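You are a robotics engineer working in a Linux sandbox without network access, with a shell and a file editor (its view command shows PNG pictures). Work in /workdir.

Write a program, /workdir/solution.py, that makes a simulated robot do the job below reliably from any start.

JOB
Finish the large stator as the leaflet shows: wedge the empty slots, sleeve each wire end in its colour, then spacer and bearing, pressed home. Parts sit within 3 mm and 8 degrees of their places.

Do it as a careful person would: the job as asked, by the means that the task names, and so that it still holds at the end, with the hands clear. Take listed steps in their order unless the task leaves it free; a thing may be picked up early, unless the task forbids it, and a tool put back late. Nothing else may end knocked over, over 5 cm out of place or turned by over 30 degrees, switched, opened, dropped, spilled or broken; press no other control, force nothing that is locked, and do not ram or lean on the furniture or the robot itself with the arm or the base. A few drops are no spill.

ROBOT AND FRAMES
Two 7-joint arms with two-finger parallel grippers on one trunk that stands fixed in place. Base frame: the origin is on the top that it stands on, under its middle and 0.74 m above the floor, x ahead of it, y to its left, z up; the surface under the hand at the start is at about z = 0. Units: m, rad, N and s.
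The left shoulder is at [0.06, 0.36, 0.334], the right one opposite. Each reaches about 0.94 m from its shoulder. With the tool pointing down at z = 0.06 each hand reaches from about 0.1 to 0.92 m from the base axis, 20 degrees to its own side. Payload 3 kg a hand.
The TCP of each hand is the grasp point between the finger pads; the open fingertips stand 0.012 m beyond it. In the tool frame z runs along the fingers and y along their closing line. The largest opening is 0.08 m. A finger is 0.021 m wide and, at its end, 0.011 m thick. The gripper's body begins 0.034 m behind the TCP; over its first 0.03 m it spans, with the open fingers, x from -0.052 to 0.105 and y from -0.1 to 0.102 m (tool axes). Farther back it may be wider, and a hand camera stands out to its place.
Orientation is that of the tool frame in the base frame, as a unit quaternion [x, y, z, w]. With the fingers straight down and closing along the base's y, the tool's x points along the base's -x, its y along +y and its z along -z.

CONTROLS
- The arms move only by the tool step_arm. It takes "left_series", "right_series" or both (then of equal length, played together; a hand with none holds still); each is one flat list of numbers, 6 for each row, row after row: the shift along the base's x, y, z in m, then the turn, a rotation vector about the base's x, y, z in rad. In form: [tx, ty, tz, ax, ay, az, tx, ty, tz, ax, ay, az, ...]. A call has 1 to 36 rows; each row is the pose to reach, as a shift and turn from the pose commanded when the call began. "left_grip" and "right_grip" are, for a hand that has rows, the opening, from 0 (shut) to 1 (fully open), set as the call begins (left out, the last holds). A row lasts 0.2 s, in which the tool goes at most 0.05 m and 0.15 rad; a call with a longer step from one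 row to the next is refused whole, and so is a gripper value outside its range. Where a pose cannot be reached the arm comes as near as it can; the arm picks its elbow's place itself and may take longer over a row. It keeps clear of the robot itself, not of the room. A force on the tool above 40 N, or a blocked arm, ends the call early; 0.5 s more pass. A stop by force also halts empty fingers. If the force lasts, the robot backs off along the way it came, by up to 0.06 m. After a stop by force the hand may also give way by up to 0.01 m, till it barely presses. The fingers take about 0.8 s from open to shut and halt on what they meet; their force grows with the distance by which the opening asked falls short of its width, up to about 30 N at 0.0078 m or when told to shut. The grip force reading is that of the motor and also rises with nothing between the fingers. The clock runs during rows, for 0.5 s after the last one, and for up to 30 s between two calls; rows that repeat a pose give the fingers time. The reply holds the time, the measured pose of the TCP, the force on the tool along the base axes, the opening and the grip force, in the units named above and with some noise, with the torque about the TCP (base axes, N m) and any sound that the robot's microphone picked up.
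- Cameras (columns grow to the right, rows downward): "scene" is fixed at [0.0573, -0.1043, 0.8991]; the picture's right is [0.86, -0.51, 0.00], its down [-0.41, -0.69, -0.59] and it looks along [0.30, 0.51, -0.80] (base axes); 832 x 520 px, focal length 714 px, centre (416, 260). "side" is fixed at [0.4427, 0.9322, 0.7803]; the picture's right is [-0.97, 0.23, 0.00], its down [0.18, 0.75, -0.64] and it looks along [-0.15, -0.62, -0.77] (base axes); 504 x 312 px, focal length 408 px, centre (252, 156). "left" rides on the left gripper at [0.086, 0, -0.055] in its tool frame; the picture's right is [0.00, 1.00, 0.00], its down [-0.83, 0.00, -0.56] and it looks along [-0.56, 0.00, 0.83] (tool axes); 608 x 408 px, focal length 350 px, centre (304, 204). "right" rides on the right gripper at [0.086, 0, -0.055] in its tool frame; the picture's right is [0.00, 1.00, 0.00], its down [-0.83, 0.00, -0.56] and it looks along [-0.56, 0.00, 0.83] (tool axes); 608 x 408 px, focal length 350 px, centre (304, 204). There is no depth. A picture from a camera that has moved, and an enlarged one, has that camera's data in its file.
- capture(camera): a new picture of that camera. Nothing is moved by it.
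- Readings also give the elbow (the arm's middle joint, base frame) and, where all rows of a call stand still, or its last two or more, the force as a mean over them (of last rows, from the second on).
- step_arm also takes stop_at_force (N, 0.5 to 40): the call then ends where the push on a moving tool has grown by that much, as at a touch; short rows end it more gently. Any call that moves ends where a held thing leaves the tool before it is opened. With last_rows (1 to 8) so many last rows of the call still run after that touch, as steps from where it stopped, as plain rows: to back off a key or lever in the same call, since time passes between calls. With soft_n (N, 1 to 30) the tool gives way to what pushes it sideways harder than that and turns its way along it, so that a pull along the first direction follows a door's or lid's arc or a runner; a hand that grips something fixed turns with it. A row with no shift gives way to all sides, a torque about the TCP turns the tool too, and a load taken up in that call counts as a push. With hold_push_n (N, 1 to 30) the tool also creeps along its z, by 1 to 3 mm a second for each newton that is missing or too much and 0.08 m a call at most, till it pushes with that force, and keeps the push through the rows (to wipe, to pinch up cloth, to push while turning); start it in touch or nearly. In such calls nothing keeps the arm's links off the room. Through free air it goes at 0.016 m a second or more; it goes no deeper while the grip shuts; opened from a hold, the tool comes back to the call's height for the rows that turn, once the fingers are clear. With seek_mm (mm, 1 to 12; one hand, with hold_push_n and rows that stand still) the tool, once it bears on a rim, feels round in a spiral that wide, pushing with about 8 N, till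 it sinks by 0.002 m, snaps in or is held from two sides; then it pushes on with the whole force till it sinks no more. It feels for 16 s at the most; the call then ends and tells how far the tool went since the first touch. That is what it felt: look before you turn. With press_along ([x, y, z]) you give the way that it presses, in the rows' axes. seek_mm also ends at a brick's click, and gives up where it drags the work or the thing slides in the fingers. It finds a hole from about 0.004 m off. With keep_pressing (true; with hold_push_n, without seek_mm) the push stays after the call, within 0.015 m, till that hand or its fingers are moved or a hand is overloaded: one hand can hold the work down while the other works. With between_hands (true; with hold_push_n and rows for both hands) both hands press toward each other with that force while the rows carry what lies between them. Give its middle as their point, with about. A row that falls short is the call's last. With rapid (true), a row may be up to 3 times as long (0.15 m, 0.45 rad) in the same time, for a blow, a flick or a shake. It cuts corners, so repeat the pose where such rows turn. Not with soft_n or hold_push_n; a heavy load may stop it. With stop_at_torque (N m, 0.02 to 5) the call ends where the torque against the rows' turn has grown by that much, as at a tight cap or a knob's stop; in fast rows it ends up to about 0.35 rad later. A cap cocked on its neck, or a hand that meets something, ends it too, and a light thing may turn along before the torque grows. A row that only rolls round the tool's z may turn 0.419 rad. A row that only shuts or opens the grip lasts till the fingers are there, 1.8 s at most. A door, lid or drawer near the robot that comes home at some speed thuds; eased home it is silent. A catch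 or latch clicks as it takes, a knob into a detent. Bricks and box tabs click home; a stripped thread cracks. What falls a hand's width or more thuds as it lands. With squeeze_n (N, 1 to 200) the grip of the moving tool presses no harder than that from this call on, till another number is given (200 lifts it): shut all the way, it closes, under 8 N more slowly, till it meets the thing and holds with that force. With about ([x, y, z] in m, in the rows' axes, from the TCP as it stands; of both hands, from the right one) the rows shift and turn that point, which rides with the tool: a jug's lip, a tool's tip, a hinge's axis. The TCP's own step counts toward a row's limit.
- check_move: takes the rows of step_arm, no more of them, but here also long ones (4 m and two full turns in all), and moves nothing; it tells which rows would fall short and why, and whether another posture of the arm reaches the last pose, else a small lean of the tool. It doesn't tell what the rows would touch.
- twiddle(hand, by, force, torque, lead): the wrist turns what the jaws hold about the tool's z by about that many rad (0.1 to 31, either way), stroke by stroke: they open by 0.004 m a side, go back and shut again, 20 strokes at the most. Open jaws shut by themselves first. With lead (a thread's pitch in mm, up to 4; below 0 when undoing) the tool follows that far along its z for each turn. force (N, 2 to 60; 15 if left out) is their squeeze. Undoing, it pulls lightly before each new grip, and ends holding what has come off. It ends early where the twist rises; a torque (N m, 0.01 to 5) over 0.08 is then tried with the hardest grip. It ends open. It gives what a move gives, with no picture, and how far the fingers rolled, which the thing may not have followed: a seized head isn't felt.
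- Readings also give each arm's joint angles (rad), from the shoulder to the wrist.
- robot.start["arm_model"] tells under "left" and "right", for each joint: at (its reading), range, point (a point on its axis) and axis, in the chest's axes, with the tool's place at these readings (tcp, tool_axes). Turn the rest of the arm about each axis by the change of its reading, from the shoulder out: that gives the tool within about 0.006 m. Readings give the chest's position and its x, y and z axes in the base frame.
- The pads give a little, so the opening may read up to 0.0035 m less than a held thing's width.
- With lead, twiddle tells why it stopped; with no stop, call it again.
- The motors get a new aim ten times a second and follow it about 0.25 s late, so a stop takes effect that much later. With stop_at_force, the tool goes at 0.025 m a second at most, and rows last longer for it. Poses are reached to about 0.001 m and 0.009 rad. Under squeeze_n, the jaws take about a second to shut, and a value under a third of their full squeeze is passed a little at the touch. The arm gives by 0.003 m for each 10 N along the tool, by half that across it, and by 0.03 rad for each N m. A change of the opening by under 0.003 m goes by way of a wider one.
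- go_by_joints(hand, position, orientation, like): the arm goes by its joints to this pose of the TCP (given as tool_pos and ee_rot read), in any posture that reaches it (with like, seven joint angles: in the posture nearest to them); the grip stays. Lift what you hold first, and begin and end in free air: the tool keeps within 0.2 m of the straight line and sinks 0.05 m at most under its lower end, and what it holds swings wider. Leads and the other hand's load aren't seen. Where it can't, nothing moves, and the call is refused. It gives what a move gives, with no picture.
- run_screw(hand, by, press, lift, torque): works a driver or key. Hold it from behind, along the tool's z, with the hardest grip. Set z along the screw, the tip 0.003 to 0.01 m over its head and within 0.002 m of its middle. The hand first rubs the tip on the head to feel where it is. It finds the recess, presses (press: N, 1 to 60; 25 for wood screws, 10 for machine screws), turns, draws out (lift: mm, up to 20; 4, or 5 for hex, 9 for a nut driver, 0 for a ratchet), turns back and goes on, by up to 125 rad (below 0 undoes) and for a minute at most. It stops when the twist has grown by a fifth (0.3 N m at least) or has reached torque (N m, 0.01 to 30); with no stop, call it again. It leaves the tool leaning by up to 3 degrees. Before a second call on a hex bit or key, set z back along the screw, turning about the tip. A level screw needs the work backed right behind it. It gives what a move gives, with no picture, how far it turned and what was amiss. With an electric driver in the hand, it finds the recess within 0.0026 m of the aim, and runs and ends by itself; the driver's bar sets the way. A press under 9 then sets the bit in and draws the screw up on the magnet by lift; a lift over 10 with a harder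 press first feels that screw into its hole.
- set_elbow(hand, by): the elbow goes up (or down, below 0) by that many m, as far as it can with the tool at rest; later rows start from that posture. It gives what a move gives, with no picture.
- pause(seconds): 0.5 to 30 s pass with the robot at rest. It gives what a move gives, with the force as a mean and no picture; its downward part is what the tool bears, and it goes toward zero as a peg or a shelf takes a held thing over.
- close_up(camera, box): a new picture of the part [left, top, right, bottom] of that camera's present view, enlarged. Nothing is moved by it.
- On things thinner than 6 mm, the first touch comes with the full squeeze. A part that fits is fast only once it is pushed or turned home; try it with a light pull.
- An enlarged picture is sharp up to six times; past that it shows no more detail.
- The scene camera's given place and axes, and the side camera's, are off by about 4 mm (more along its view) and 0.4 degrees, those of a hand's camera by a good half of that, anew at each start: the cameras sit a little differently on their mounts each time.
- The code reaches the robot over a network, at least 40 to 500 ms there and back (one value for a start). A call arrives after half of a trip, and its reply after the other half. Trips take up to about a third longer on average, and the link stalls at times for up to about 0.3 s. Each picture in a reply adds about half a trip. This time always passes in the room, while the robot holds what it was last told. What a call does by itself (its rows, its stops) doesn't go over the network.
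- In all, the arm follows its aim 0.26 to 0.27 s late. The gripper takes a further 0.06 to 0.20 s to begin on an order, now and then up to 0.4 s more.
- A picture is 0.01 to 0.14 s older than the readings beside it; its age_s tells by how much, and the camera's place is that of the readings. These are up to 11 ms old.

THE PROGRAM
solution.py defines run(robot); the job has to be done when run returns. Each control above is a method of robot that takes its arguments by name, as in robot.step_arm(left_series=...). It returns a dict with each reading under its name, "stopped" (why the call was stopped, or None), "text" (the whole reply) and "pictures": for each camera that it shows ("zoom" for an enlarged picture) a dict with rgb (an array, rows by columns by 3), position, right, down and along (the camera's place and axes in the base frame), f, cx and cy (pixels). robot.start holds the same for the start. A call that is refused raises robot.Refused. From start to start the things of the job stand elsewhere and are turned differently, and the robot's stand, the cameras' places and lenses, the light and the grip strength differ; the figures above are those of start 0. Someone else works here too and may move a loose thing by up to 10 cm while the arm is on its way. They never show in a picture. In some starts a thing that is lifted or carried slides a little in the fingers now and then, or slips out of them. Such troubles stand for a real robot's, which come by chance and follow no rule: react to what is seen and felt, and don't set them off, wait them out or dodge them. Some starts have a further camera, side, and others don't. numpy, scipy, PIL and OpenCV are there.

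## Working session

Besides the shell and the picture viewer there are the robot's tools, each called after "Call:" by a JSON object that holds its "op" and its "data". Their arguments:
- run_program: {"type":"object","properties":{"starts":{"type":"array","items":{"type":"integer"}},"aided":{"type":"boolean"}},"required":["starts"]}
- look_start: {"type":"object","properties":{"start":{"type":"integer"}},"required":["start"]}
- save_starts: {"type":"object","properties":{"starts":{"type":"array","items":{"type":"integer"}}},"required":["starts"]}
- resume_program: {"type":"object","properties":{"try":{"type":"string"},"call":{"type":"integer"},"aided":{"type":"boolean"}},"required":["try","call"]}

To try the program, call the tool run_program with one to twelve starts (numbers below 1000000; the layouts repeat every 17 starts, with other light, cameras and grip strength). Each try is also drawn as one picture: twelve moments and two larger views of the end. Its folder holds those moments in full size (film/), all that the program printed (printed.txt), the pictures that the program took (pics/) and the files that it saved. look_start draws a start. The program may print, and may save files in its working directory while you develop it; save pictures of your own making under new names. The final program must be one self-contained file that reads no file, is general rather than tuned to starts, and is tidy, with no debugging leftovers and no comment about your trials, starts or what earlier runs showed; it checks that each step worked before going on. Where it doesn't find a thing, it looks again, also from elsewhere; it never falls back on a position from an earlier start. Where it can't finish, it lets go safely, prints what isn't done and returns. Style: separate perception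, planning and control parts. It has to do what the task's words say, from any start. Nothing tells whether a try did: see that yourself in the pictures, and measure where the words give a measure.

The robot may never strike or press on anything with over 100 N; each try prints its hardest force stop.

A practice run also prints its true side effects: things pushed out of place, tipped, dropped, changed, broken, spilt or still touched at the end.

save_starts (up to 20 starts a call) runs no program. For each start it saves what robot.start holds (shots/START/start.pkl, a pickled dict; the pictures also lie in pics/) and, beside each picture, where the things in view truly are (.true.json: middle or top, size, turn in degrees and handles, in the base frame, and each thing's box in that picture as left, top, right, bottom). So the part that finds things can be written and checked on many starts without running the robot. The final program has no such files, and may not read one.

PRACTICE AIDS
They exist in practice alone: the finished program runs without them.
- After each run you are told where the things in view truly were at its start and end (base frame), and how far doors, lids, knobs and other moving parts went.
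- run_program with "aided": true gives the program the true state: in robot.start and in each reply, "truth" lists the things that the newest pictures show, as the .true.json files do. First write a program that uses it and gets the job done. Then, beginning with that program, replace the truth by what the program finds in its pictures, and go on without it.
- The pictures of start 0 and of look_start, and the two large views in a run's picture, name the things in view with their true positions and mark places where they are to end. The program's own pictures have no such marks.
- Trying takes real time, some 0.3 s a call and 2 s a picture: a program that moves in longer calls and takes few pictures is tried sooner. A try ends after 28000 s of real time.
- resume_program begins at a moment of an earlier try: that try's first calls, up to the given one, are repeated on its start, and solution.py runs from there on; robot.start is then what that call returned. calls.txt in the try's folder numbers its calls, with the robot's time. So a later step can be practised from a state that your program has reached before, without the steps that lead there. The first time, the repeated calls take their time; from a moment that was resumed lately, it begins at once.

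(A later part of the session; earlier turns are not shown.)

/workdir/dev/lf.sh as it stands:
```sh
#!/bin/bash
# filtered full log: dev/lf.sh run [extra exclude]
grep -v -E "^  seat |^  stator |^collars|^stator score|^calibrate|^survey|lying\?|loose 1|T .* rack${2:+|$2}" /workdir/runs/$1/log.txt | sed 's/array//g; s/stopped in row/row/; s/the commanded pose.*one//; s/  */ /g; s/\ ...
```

Call:
{"op": "run_program", "data": {"starts": [0,2,8,12,6], "aided": true}}

```text
start 0: the program ran to its end; ended at 656 s after 279 calls; force stops 0; side effects: none; picture: runs/046_start0/film.png
truly, at the start (base frame, m): red sleeve middle [0.407, 0.211, 0.03], turned -78.0 degrees; yellow sleeve middle [0.424, 0.133, 0.03], turned -78.0 degrees; blue sleeve middle [0.398, 0.25, 0.03], turned -78.0 degrees; black sleeve middle [0.415, 0.172, 0.03], turned -78.0 degrees; slot wedge middle [0.414, 0.618, 0.02], turned -110.0 degrees; slot wedge middle [0.4, 0.581, 0.02], turned -110.0 degrees; slot wedge middle [0.386, 0.543, 0.02], turned -110.0 degrees; slot wedge middle [0.373, 0.506, 0.02], turned -110.0 degrees; brass spacer middle [0.215, 0.593, 0.006], turned 100.0 degrees; shielded bearing middle [0.463, 0.315, 0.005], turned -26.0 degrees; large stator middle [0.36, 0.37, 0.061], turned -90.0 degrees; wedge rack middle [0.393, 0.562, 0.008], turned -110.0 degrees; upper motor cover middle [0.415, -0.055, 0.021], turned -70.0 degrees; cover screw middle [0.505, -0.235, 0.041], turned -90.0 degrees; stator leaflet middle [0.641, 0.367, 0.133], turned -89.0 degrees; ceiling fan motor leaflet middle [0.637, -0.28, 0.133], turned -90.0 degrees
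truly, at the end (base frame, m): red sleeve middle [0.407, 0.211, 0.03], turned -78.0 degrees; yellow sleeve middle [0.424, 0.133, 0.03], turned -78.0 degrees; blue sleeve middle [0.398, 0.25, 0.03], turned -78.0 degrees; black sleeve middle [0.415, 0.172, 0.03], turned -78.0 degrees; slot wedge middle [0.414, 0.618, 0.02], turned -110.0 degrees; slot wedge middle [0.4, 0.581, 0.02], turned -110.0 degrees; slot wedge middle [0.386, 0.543, 0.02], turned -110.0 degrees; slot wedge middle [0.373, 0.506, 0.02], turned -110.0 degrees; brass spacer middle [0.361, 0.37, 0.083], turned 40.0 degrees; shielded bearing middle [0.36, 0.37, 0.094], turned -49.0 degrees; yellow screwdriver middle [0.505, -0.332, 0.083], turned -90.0 degrees; folded blue shorts middle [0.33, 0.883, 0.024], turned -89.0 degrees; folded grey shorts middle [0.324, 0.874, 0.008], turned -91.0 degrees; cover screw middle [0.505, -0.295, 0.041], turned -90.0 degrees
steel bearing: it has not snapped in
steel bearing: it has not snapped in
The stator is finished.

start 2: the program ran to its end; ended at 681 s after 281 calls; force stops 0; side effects: none; picture: runs/046_start2/film.png
truly, at the start (base frame, m): red sleeve middle [0.386, 0.192, 0.03], turned -102.0 degrees; yellow sleeve middle [0.37, 0.113, 0.03], turned -102.0 degrees; blue sleeve middle [0.394, 0.231, 0.03], turned -102.0 degrees; black sleeve middle [0.378, 0.152, 0.03], turned -102.0 degrees; slot wedge middle [0.286, 0.617, 0.02], turned -80.0 degrees; slot wedge middle [0.293, 0.577, 0.02], turned -80.0 degrees; slot wedge middle [0.3, 0.538, 0.02], turned -80.0 degrees; slot wedge middle [0.307, 0.499, 0.02], turned -80.0 degrees; brass spacer middle [0.449, 0.543, 0.006], turned -64.0 degrees; shielded bearing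 middle [0.297, 0.165, 0.005], turned -20.0 degrees; large stator middle [0.36, 0.37, 0.061], turned -90.0 degrees; upper motor cover middle [0.415, -0.055, 0.021], turned -70.0 degrees; sleeve rack middle [0.382, 0.172, 0.014], turned -102.0 degrees; stator leaflet middle [0.611, 0.42, 0.133], turned -86.0 degrees; wedge rack middle [0.297, 0.558, 0.008], turned -80.0 degrees; ceiling fan motor leaflet middle [0.637, -0.28, 0.133], turned -90.0 degrees
truly, at the end (base frame, m): red sleeve middle [0.386, 0.192, 0.03], turned -102.0 degrees; yellow sleeve middle [0.37, 0.113, 0.03], turned -102.0 degrees; blue sleeve middle [0.394, 0.231, 0.03], turned -102.0 degrees; black sleeve middle [0.378, 0.152, 0.03], turned -102.0 degrees; slot wedge middle [0.286, 0.617, 0.02], turned -80.0 degrees; slot wedge middle [0.293, 0.577, 0.02], turned -80.0 degrees; slot wedge middle [0.3, 0.538, 0.02], turned -80.0 degrees; slot wedge middle [0.307, 0.499, 0.02], turned -80.0 degrees; brass spacer middle [0.36, 0.37, 0.083], turned 126.0 degrees; shielded bearing middle [0.36, 0.37, 0.094], turned 6.0 degrees; yellow screwdriver middle [0.505, -0.332, 0.083], turned -90.0 degrees; folded blue shorts middle [0.33, 0.883, 0.024], turned -89.0 degrees; folded grey shorts middle [0.324, 0.874, 0.008], turned -91.0 degrees; cover screw middle [0.505, -0.295, 0.041], turned -90.0 degrees
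steel bearing: it has not snapped in
steel bearing: it has not snapped in
The stator is finished.

start 8: the program ran to its end; ended at 732 s after 307 calls; force stops 0; side effects: none; picture: runs/046_start8/film.png
truly, at the start (base frame, m): red sleeve middle [0.286, -0.002, 0.03], turned -84.0 degrees; yellow sleeve middle [0.294, -0.081, 0.03], turned -84.0 degrees; blue sleeve middle [0.282, 0.038, 0.03], turned -84.0 degrees; black sleeve middle [0.29, -0.041, 0.03], turned -84.0 degrees; slot wedge middle [0.304, 0.46, 0.02], turned -94.0 degrees; slot wedge middle [0.301, 0.42, 0.02], turned -94.0 degrees; slot wedge middle [0.299, 0.38, 0.02], turned -94.0 degrees; slot wedge middle [0.296, 0.34, 0.02], turned -94.0 degrees; brass spacer middle [0.353, 0.012, 0.006], turned 69.0 degrees; shielded bearing middle [0.469, 0.077, 0.005], turned -8.0 degrees; stator leaflet middle [0.636, 0.133, 0.133], turned -90.0 degrees; folded blue shorts middle [0.33, 0.683, 0.024], turned -89.0 degrees; folded grey shorts middle [0.324, 0.674, 0.008], turned -91.0 degrees; wedge rack middle [0.3, 0.4, 0.008], turned -94.0 degrees; large stator middle [0.36, 0.17, 0.061], turned -90.0 degrees; sleeve rack middle [0.288, -0.021, 0.014], turned -84.0 degrees
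truly, at the end (base frame, m): red sleeve middle [0.286, -0.002, 0.03], turned -84.0 degrees; yellow sleeve middle [0.294, -0.081, 0.03], turned -84.0 degrees; blue sleeve middle [0.282, 0.038, 0.03], turned -84.0 degrees; black sleeve middle [0.29, -0.041, 0.03], turned -84.0 degrees; slot wedge middle [0.304, 0.46, 0.02], turned -94.0 degrees; slot wedge middle [0.301, 0.42, 0.02], turned -94.0 degrees; slot wedge middle [0.299, 0.38, 0.02], turned -94.0 degrees; slot wedge middle [0.296, 0.34, 0.02], turned -94.0 degrees; brass spacer middle [0.36, 0.17, 0.083], turned 43.0 degrees; shielded bearing middle [0.36, 0.17, 0.094], turned -57.0 degrees; yellow screwdriver middle [0.505, -0.532, 0.083], turned -90.0 degrees; cover screw middle [0.505, -0.435, 0.041], turned -90.0 degrees; folded blue shorts middle [0.33, 0.683, 0.024], turned -89.0 degrees
brass spacer: the part slipped out of the fingers
steel bearing: it has not snapped in
steel bearing: it has not snapped in
The stator is finished.

start 12: the program ran to its end; ended at 795 s after 304 calls; force stops 0; side effects: none; picture: runs/046_start12/film.png
truly, at the start (base frame, m): red sleeve middle [0.299, 0.273, 0.03], turned -75.0 degrees; yellow sleeve middle [0.32, 0.195, 0.03], turned -75.0 degrees; blue sleeve middle [0.289, 0.311, 0.03], turned -75.0 degrees; black sleeve middle [0.31, 0.234, 0.03], turned -75.0 degrees; slot wedge middle [0.175, 0.663, 0.02], turned -66.0 degrees; slot wedge middle [0.192, 0.627, 0.02], turned -66.0 degrees; slot wedge middle [0.208, 0.59, 0.02], turned -66.0 degrees; slot wedge middle [0.225, 0.554, 0.02], turned -66.0 degrees; brass spacer middle [0.455, 0.516, 0.006], turned -2.0 degrees; shielded bearing middle [0.223, 0.456, 0.005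], turned 8.0 degrees; ceiling fan motor leaflet middle [0.637, -0.18, 0.133], turned -90.0 degrees; cover screw middle [0.505, -0.135, 0.041], turned -90.0 degrees; upper motor cover middle [0.415, 0.045, 0.021], turned -70.0 degrees; yellow screwdriver middle [0.505, -0.232, 0.083], turned -90.0 degrees; cover screw middle [0.505, -0.165, 0.041], turned -90.0 degrees; wedge rack middle [0.2, 0.609, 0.008], turned -66.0 degrees
truly, at the end (base frame, m): red sleeve middle [0.299, 0.273, 0.03], turned -75.0 degrees; yellow sleeve middle [0.32, 0.195, 0.03], turned -75.0 degrees; blue sleeve middle [0.289, 0.311, 0.03], turned -75.0 degrees; black sleeve middle [0.31, 0.234, 0.03], turned -75.0 degrees; slot wedge middle [0.175, 0.663, 0.02], turned -66.0 degrees; slot wedge middle [0.192, 0.627, 0.02], turned -66.0 degrees; slot wedge middle [0.208, 0.59, 0.02], turned -66.0 degrees; slot wedge middle [0.225, 0.554, 0.02], turned -66.0 degrees; brass spacer middle [0.361, 0.47, 0.083], turned 1.0 degrees; shielded bearing middle [0.36, 0.47, 0.094], turned 172.0 degrees; yellow screwdriver middle [0.505, -0.232, 0.083], turned -90.0 degrees; wound stator middle [0.45, -0.39, 0.061], turned -90.0 degrees; folded blue shorts middle [0.33, 0.983, 0.024], turned -89.0 degrees
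steel bearing: it has not snapped in
steel bearing: it has not snapped in
The stator is finished.

start 6: the program ran to its end; ended at 1018 s after 452 calls; force stops 0; side effects: none; picture: runs/046_start6/film.png
truly, at the start (base frame, m): red sleeve middle [0.277, -0.061, 0.03], turned -100.0 degrees; yellow sleeve middle [0.263, -0.139, 0.03], turned -100.0 degrees; blue sleeve middle [0.284, -0.021, 0.03], turned -100.0 degrees; black sleeve middle [0.27, -0.1, 0.03], turned -100.0 degrees; slot wedge middle [0.346, 0.384, 0.02], turned -110.0 degrees; slot wedge middle [0.332, 0.346, 0.02], turned -110.0 degrees; slot wedge middle [0.318, 0.308, 0.02], turned -110.0 degrees; slot wedge middle [0.304, 0.271, 0.02], turned -110.0 degrees; brass spacer middle [0.415, 0.2, 0.006], turned -56.0 degrees; shielded bearing middle [0.396, -0.054, 0.005], turned -134.0 degrees; stator leaflet middle [0.564, 0.139, 0.133], turned -88.0 degrees; large stator middle [0.31, 0.12, 0.061], turned -90.0 degrees; wedge rack middle [0.325, 0.327, 0.008], turned -110.0 degrees; folded blue shorts middle [0.28, 0.633, 0.024], turned -89.0 degrees; sleeve rack middle [0.274, -0.08, 0.014], turned -100.0 degrees; folded grey shorts middle [0.274, 0.624, 0.008], turned -91.0 degrees
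truly, at the end (base frame, m): red sleeve middle [0.277, -0.061, 0.03], turned -100.0 degrees; yellow sleeve middle [0.263, -0.139, 0.03], turned -100.0 degrees; blue sleeve middle [0.284, -0.021, 0.03], turned -100.0 degrees; black sleeve middle [0.27, -0.1, 0.03], turned -100.0 degrees; slot wedge middle [0.346, 0.384, 0.02], turned -110.0 degrees; slot wedge middle [0.332, 0.346, 0.02], turned -110.0 degrees; slot wedge middle [0.318, 0.308, 0.02], turned -110.0 degrees; slot wedge middle [0.304, 0.271, 0.02], turned -110.0 degrees; brass spacer middle [0.31, 0.12, 0.083], turned -66.0 degrees; shielded bearing middle [0.31, 0.12, 0.094], turned 152.0 degrees; yellow screwdriver middle [0.455, -0.582, 0.083], turned -90.0 degrees
steel bearing: it has not snapped in
steel bearing: it has not snapped in
steel bearing: the place is out of reach
steel bearing: the place is out of reach
steel bearing: the place is out of reach
The stator is finished.
```

```bash
cd /workdir; rm -rf old/src_046; cp -r src old/src_046; for s in 0 2 8 12; do echo == $s; W=150 dev/lf.sh 046_start$s "pose-aim|pick err|width|refused|held|  part|guesses|loose|entry|down|TRUE" | sed -n '/PRESS SKIPPED/,$p' | head -70; done; W=400 dev/lf.sh 046_start6 "pose-aim|pick err|width|held|  part|guesses|loose|entry|down|TRUE" | sed -n '/PRESS SKIPPED/,$p'
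```

```text
== 0
PRESS SKIPPED
TURN OVER steel bearing left 2.19 tilt -37 48 w 32 t 186.7
 put err [-0.23 0.2 -4.04] [0.7 0.3 -0.8]
 T shielded bearing [0.211, 0.219, 0.016] 60.0 90
 regrip 0.0306
 T shielded bearing [0.207, 0.222, 0.02] 6.0 137
 T shielded bearing [0.215, 0.218, 0.005] -2.0 180
SETBACK steel bearing it has not snapped in t 242.2 tcp [0.222 0.212 0.181] w 0.0415
 T shielded bearing [0.215, 0.218, 0.005] -2.0 180
 steel bearing left 3.39 tilt 30 30 w 32 t 325.5
press steel bearing -0.23 True False tilt 18
TURN OVER steel bearing left 2.18 tilt -37 48 w 32 t 404.8
 put err [0.89 0.48 -2.44] [0.2 0.3 1.3]
 T shielded bearing [0.216, 0.519, 0.016] -30.0 90
 regrip 0.0305
 T shielded bearing [0.21, 0.519, 0.017] -4.0 42
SETBACK steel bearing it has not snapped in t 461.3 tcp [0.217 0.533 0.179] w 0.0422
 steel bearing left 3.04 tilt 30 30 w 32 t 545.0
 HEARD heard: snap row 15 (left hand): the force on the t 623.5
press steel bearing 0.24 True True tilt 18
END [] t 656.1
== 2
PRESS SKIPPED
TURN OVER steel bearing left 2.19 tilt -37 48 w 32 t 195.3
 put err [-0.18 -0.25 -4.14] [0.5 0.1 1.4]
 T shielded bearing [0.213, 0.219, 0.016] 60.0 90
 regrip 0.0304
 T shielded bearing [0.212, 0.219, 0.018] -26.0 138
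 T shielded bearing [0.218, 0.215, 0.005] -27.0 180
SETBACK steel bearing it has not snapped in t 251.8 tcp [0.221 0.213 0.18] w 0.0428
 T shielded bearing [0.218, 0.215, 0.005] -27.0 180
 steel bearing left 3.33 tilt 30 30 w 32 t 342.7
press steel bearing -0.15 True False tilt 18
TURN OVER steel bearing left 2.18 tilt -37 48 w 32 t 423.6
 put err [0.16 -0.14 -1.74] [0. -0.2 0.]
 T shielded bearing [0.165, 0.171, 0.016] 30.0 90
 regrip 0.0306
 T shielded bearing [0.16, 0.171, 0.019] -51.0 42
SETBACK steel bearing it has not snapped in t 479.5 tcp [0.167 0.159 0.18] w 0.0414
 steel bearing left 3.19 tilt 30 30 w 32 t 566.5
 HEARD heard: snap row 14 (left hand): the force on the t 647.8
press steel bearing 0.44 True True tilt 18
END [] t 680.8
== 8
PRESS SKIPPED
TURN OVER steel bearing left 2.29 tilt -37 48 w 32 t 257.1
 put err [0.16 0.37 -4.24] [0.9 -0.7 0.]
 T shielded bearing [0.161, 0.168, 0.016] 30.0 90
 regrip 0.0307
 T shielded bearing [0.16, 0.17, 0.019] -47.0 138
 T shielded bearing [0.164, 0.163, 0.005] -50.0 180
SETBACK steel bearing it has not snapped in t 312.1 tcp [0.166 0.158 0.181] w 0.0415
 T shielded bearing [0.164, 0.163, 0.005] -50.0 180
 steel bearing left 3.14 tilt 30 30 w 32 t 400.6
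press steel bearing 0.11 True False tilt 0
TURN OVER steel bearing left 2.32 tilt -37 48 w 32 t 484.3
 other posture [0.183 -0.035 -0.215 2.461 0.707 1.138 -0.548] [-0.094 -0.033 0.063 2.459 0.713 1.145 -0.552]
 put err [0.09 0.28 -1.54] [-0.8 0.7 0.8]
 T shielded bearing [0.413, 0.37, 0.016] -30.0 90
 regrip 0.0302
 T shielded bearing [0.41, 0.37, 0.017] 38.0 42
SETBACK steel bearing it has not snapped in t 538.3 tcp [0.416 0.381 0.18] w 0.0425
 steel bearing left 0.5 tilt 0 0 w 32 t 626.3
 HEARD heard: snap row 16 (left hand): the force on the t 696.1
press steel bearing 0.41 True True tilt 0
END [] t 732.3
== 12
PRESS SKIPPED
TURN OVER steel bearing left 2.27 tilt -37 48 w 32 t 298.3
 put err [0.41 -0.43 -4.14] [0.6 0.6 0.2]
 T shielded bearing [0.263, 0.673, 0.016] 90.0 90
 regrip 0.0302
 T shielded bearing [0.261, 0.67, 0.018] -9.0 138
 T shielded bearing [0.271, 0.668, 0.005] -9.0 180
SETBACK steel bearing it has not snapped in t 358.2 tcp [0.274 0.669 0.179] w 0.0416
 T shielded bearing [0.271, 0.668, 0.005] -9.0 180
 steel bearing left 1.28 tilt 0 0 w 32 t 450.5
press steel bearing -0.07 True False tilt -12
TURN OVER steel bearing left 2.27 tilt -37 48 w 32 t 534.5
 put err [0.09 -0.1 -2.14] [0. -0.4 0.]
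 T shielded bearing [0.309, 0.618, 0.016] 149.0 90
 regrip 0.0305
 T shielded bearing [0.309, 0.617, 0.022] 143.0 42
SETBACK steel bearing it has not snapped in t 591.8 tcp [0.317 0.631 0.179] w 0.0416
 steel bearing left 1.07 tilt 6 6 w 32 t 684.6
 HEARD heard: snap row 17 (left hand): the force on the t 758.1
press steel bearing 0.09 True True tilt 12
END [] t 794.7
PRESS SKIPPED
TURN OVER steel bearing left 2.38 tilt -37 48 w 32 t 179.1
 put err [0.27 -0.34 -4.04] [0.6 -0.5 0.7]
 T shielded bearing [0.112, -0.132, 0.016] 90.0 90
 regrip 0.0305
 T shielded bearing [0.11, -0.13, 0.02] 112.0 138
 T shielded bearing [0.119, -0.13, 0.005] 118.0 180
SETBACK steel bearing it has not snapped in t 235.8 tcp [0.124 -0.13 0.179] w 0.0416
 refused [0.253 -0.169 -0.033 1.909 0.129 1.983 0.237] [1.459 -0.031 -0. 2.556 -0. 0.617 0.063]
 refused [0.81 -0.099 0.031 2.232 0.068 1.3 0.15] [1.459 -0.031 -0. 2.556 -0. 0.617 0.063]
 other posture [0.951 -0.063 0.199 2.389 0.042 0.965 0.105] [1.134 -0.065 0.015 2.394 0.034 0.959 0.106]
 refused [0.951 -0.063 0.199 2.389 0.042 0.965 0.105] [1.459 -0.031 -0. 2.556 -0. 0.617 0.063]
 other posture [1.021 -0.045 0.284 2.468 0.028 0.796 0.08] [1.205 -0.047 0.099 2.472 0.021 0.791 0.084]
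 refused [1.021 -0.045 0.284 2.468 0.028 0.796 0.08] [1.459 -0.031 -0. 2.556 -0. 0.617 0.063]
 other posture [1.056 -0.04 0.325 2.512 0.026 0.705 0.059] [1.24 -0.038 0.142 2.512 0.014 0.707 0.071]
 refused [1.056 -0.04 0.325 2.512 0.026 0.705 0.059] [1.459 -0.031 -0. 2.556 -0. 0.617 0.063]
 other posture [1.075 -0.038 0.347 2.534 0.021 0.661 0.058] [1.257 -0.036 0.162 2.534 0.013 0.661 0.061]
 refused [1.075 -0.038 0.347 2.534 0.021 0.661 0.058] [1.459 -0.031 -0. 2.556 -0. 0.617 0.063]
 other posture [2.775 -0.129 -1.335 2.552 -0.216 0.635 0.222] [1.459 -0.031 -0. 2.556 -0. 0.617 0.063]
 T shielded bearing [0.119, -0.13, 0.005] 118.0 180
 steel bearing left 0.65 tilt 0 0 w 32 t 329.4
press steel bearing 0.34 True False tilt 0
TURN OVER steel bearing left 2.34 tilt -37 48 w 32 t 409.8
 put err [-0.27 -0.78 -2.24] [-0.1 -0.5 0.5]
 T shielded bearing [0.115, -0.03, 0.016] -150.0 90
 regrip 0.0306
 T shielded bearing [0.11, -0.031, 0.019] 153.0 42
SETBACK steel bearing it has not snapped in t 464.3 tcp [0.117 -0.041 0.181] w 0.0425
 refused [1.316 -0.227 0.024 2.78 0.009 0.586 -1.114] [1.432 -0.045 -0. 2.573 -0. 0.614 -3.105]
 refused [1.431 -0.134 -0.047 2.674 -0.007 0.6 -2.101] [1.432 -0.045 -0. 2.573 -0. 0.614 -3.105]
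 refused [1.466 -0.087 -0.059 2.62 -0.007 0.613 -2.602] [1.432 -0.045 -0. 2.573 -0. 0.614 -3.105]
 refused [1.466 -0.087 -0.059 2.62 -0.007 0.613 -2.602] [1.449 -0.066 -0.03 2.596 -0.004 0.613 -2.854]
 refused [1.478 -0.066 -0.059 2.595 -0.005 0.616 -2.855] [1.432 -0.045 -0. 2.573 -0. 0.614 -3.105]
 other posture [2.316 -0.07 -0.892 2.567 -0.093 0.623 -3.04] [1.432 -0.045 -0. 2.573 -0. 0.614 -3.105]
 steel bearing left 0.74 tilt -6 -6 w 32 t 555.1
 short [0.114 -0.037 0.18] [0.113 -0.037 0.016] [1.386 -0.145 0.031 2.676 0.152 0.667 -2.185] left hand would fall short: row 3, 4, 5, 6, 7, 8, 9 (row 3: the arm would meet the robot's body; short by 0.008 m and 0.0 rad; another posture of the arm reaches the last pose)
SETBACK steel bearing the place is out of reach t 569.5 tcp [0.114 -0.037 0.18] w 0.0418
 refused [1.309 -0.227 0.031 2.779 0.014 0.592 -1.115] [1.432 -0.046 -0. 2.574 -0. 0.613 -3.106]
 refused [1.424 -0.136 -0.04 2.676 -0.007 0.604 -2.098] [1.432 -0.046 -0. 2.574 -0. 0.613 -3.106]
 refused [1.459 -0.087 -0.052 2.621 -0.009 0.614 -2.599] [1.432 -0.046 -0. 2.574 -0. 0.613 -3.106]
 refused [1.459 -0.087 -0.052 2.621 -0.009 0.614 -2.599] [1.445 -0.067 -0.026 2.598 -0.005 0.614 -2.852]
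 other posture [1.635 -0.066 -0.216 2.595 -0.028 0.616 -2.834] [1.445 -0.067 -0.026 2.598 -0.005 0.614 -2.852]
 refused [1.635 -0.066 -0.216 2.595 -0.028 0.616 -2.834] [1.432 -0.046 -0. 2.574 -0. 0.613 -3.106]
 other posture [2.007 -0.054 -0.583 2.576 -0.052 0.613 -3.074] [1.432 -0.046 -0. 2.574 -0. 0.613 -3.106]
 steel bearing left 1.0 tilt -6 -6 w 32 t 658.9
 refused [2.007 -0.054 -0.583 2.576 -0.052 0.613 -3.072] [0.804 -0.178 0.632 2.672 0.315 0.687 -2.299]
 refused [1.393 -0.115 0.038 2.623 0.136 0.651 -2.691] [0.804 -0.178 0.632 2.672 0.315 0.687 -2.299]
 refused [1.393 -0.115 0.038 2.623 0.136 0.651 -2.691] [1.099 -0.146 0.335 2.647 0.225 0.669 -2.495]
 other posture [1.37 -0.14 0.058 2.651 0.162 0.66 -2.445] [1.099 -0.146 0.335 2.647 0.225 0.669 -2.495]
 refused [1.37 -0.14 0.058 2.651 0.162 0.66 -2.445] [0.804 -0.178 0.632 2.672 0.315 0.687 -2.299]
 refused [1.37 -0.14 0.058 2.651 0.162 0.66 -2.445] [1.087 -0.159 0.345 2.661 0.238 0.674 -2.372]
 other posture [1.358 -0.152 0.07 2.663 0.168 0.667 -2.318] [1.087 -0.159 0.345 2.661 0.238 0.674 -2.372]
 refused [1.358 -0.152 0.07 2.663 0.168 0.667 -2.318] [0.804 -0.178 0.632 2.672 0.315 0.687 -2.299]
 refused [1.358 -0.152 0.07 2.663 0.168 0.667 -2.318] [1.081 -0.165 0.351 2.667 0.241 0.677 -2.309]
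 other posture [1.349 -0.157 0.075 2.672 0.166 0.663 -2.253] [1.081 -0.165 0.351 2.667 0.241 0.677 -2.309]
 refused [1.349 -0.157 0.075 2.672 0.166 0.663 -2.253] [0.804 -0.178 0.632 2.672 0.315 0.687 -2.299]
 other posture [1.339 -0.14 0.079 2.677 0.169 0.663 -2.196] [0.804 -0.178 0.632 2.672 0.315 0.687 -2.299]
 short [0.114 -0.037 0.178] [0.113 -0.037 0.016] [1.339 -0.14 0.079 2.677 0.169 0.663 -2.196] left hand would fall short: row 3, 4, 5, 6, 7, 8, 9 (row 3: the arm would meet the robot's body; short by 0.009 m and 0.0 rad; another posture of the arm reaches the last pose)
SETBACK steel bearing the place is out of reach t 680.2 tcp [0.114 -0.037 0.178] w 0.042
 refused [1.3 -0.227 0.038 2.779 0.01 0.59 -1.115] [1.429 -0.046 -0. 2.574 -0. 0.614 -3.108]
 refused [1.415 -0.138 -0.033 2.679 -0.01 0.599 -2.103] [1.429 -0.046 -0. 2.574 -0. 0.614 -3.108]
 refused [1.452 -0.091 -0.047 2.625 -0.009 0.607 -2.602] [1.429 -0.046 -0. 2.574 -0. 0.614 -3.108]
 refused [1.452 -0.091 -0.047 2.625 -0.009 0.607 -2.602] [1.441 -0.068 -0.024 2.599 -0.005 0.61 -2.855]
 refused [1.464 -0.068 -0.047 2.597 -0.007 0.613 -2.854] [1.429 -0.046 -0. 2.574 -0. 0.614 -3.108]
 other posture [1.845 -0.044 -0.422 2.569 -0.033 0.614 -3.087] [1.429 -0.046 -0. 2.574 -0. 0.614 -3.108]
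RELOCATE steel bearing left 1.33 tilt -9 -9 w 32 t 772.1
 short [0.115 -0.038 0.18] [0.115 -0.038 0.014] [1.419 -0.103 -0.005 2.609 0.093 0.78 -2.77] left hand would fall short: row 3, 4, 5, 6, 7, 8, 9 (row 3: the arm would meet the robot's body; short by 0.019 m and 0.0 rad; another posture of the arm reaches the last pose)
SETBACK steel bearing the place is out of reach t 802.6 tcp [0.115 -0.038 0.18] w 0.0418
 refused [1.307 -0.229 0.033 2.78 0.019 0.588 -1.122] [1.433 -0.046 -0. 2.575 -0. 0.613 -3.104]
 refused [1.422 -0.134 -0.038 2.674 -0.002 0.606 -2.107] [1.433 -0.046 -0. 2.575 -0. 0.613 -3.104]
 refused [1.457 -0.089 -0.051 2.621 -0.003 0.616 -2.606] [1.433 -0.046 -0. 2.575 -0. 0.613 -3.104]
 refused [1.457 -0.089 -0.051 2.621 -0.003 0.616 -2.606] [1.445 -0.068 -0.026 2.598 -0.002 0.615 -2.855]
 refused [1.47 -0.063 -0.049 2.592 -0.005 0.62 -2.854] [1.433 -0.046 -0. 2.575 -0. 0.613 -3.104]
 other posture [2.199 -0.061 -0.775 2.573 -0.066 0.614 -3.06] [1.433 -0.046 -0. 2.575 -0. 0.613 -3.104]
 steel bearing left 1.62 tilt -12 -12 w 32 t 896.1
 HEARD heard: snap row 13 (left hand): the force on the t 974.9
press steel bearing 0.02 True True tilt 0
END [] t 1017.7
```

```bash
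cd /workdir; ls; ls src; wc -l src/*; ls runs | tail -5
```

```text
__pycache__
dev
old
pics
runs
shots
solution.py
src
start0
00_head.py
10_picture.py
20_find.py
25_measure.py
30_plan.py
40_control.py
50_job.py
90_debug.py
   224 src/00_head.py
   255 src/10_picture.py
   209 src/20_find.py
   194 src/25_measure.py
   577 src/30_plan.py
   159 src/40_control.py
   424 src/50_job.py
   102 src/90_debug.py
  2144 total
046_start0
046_start12
046_start2
046_start6
046_start8
```

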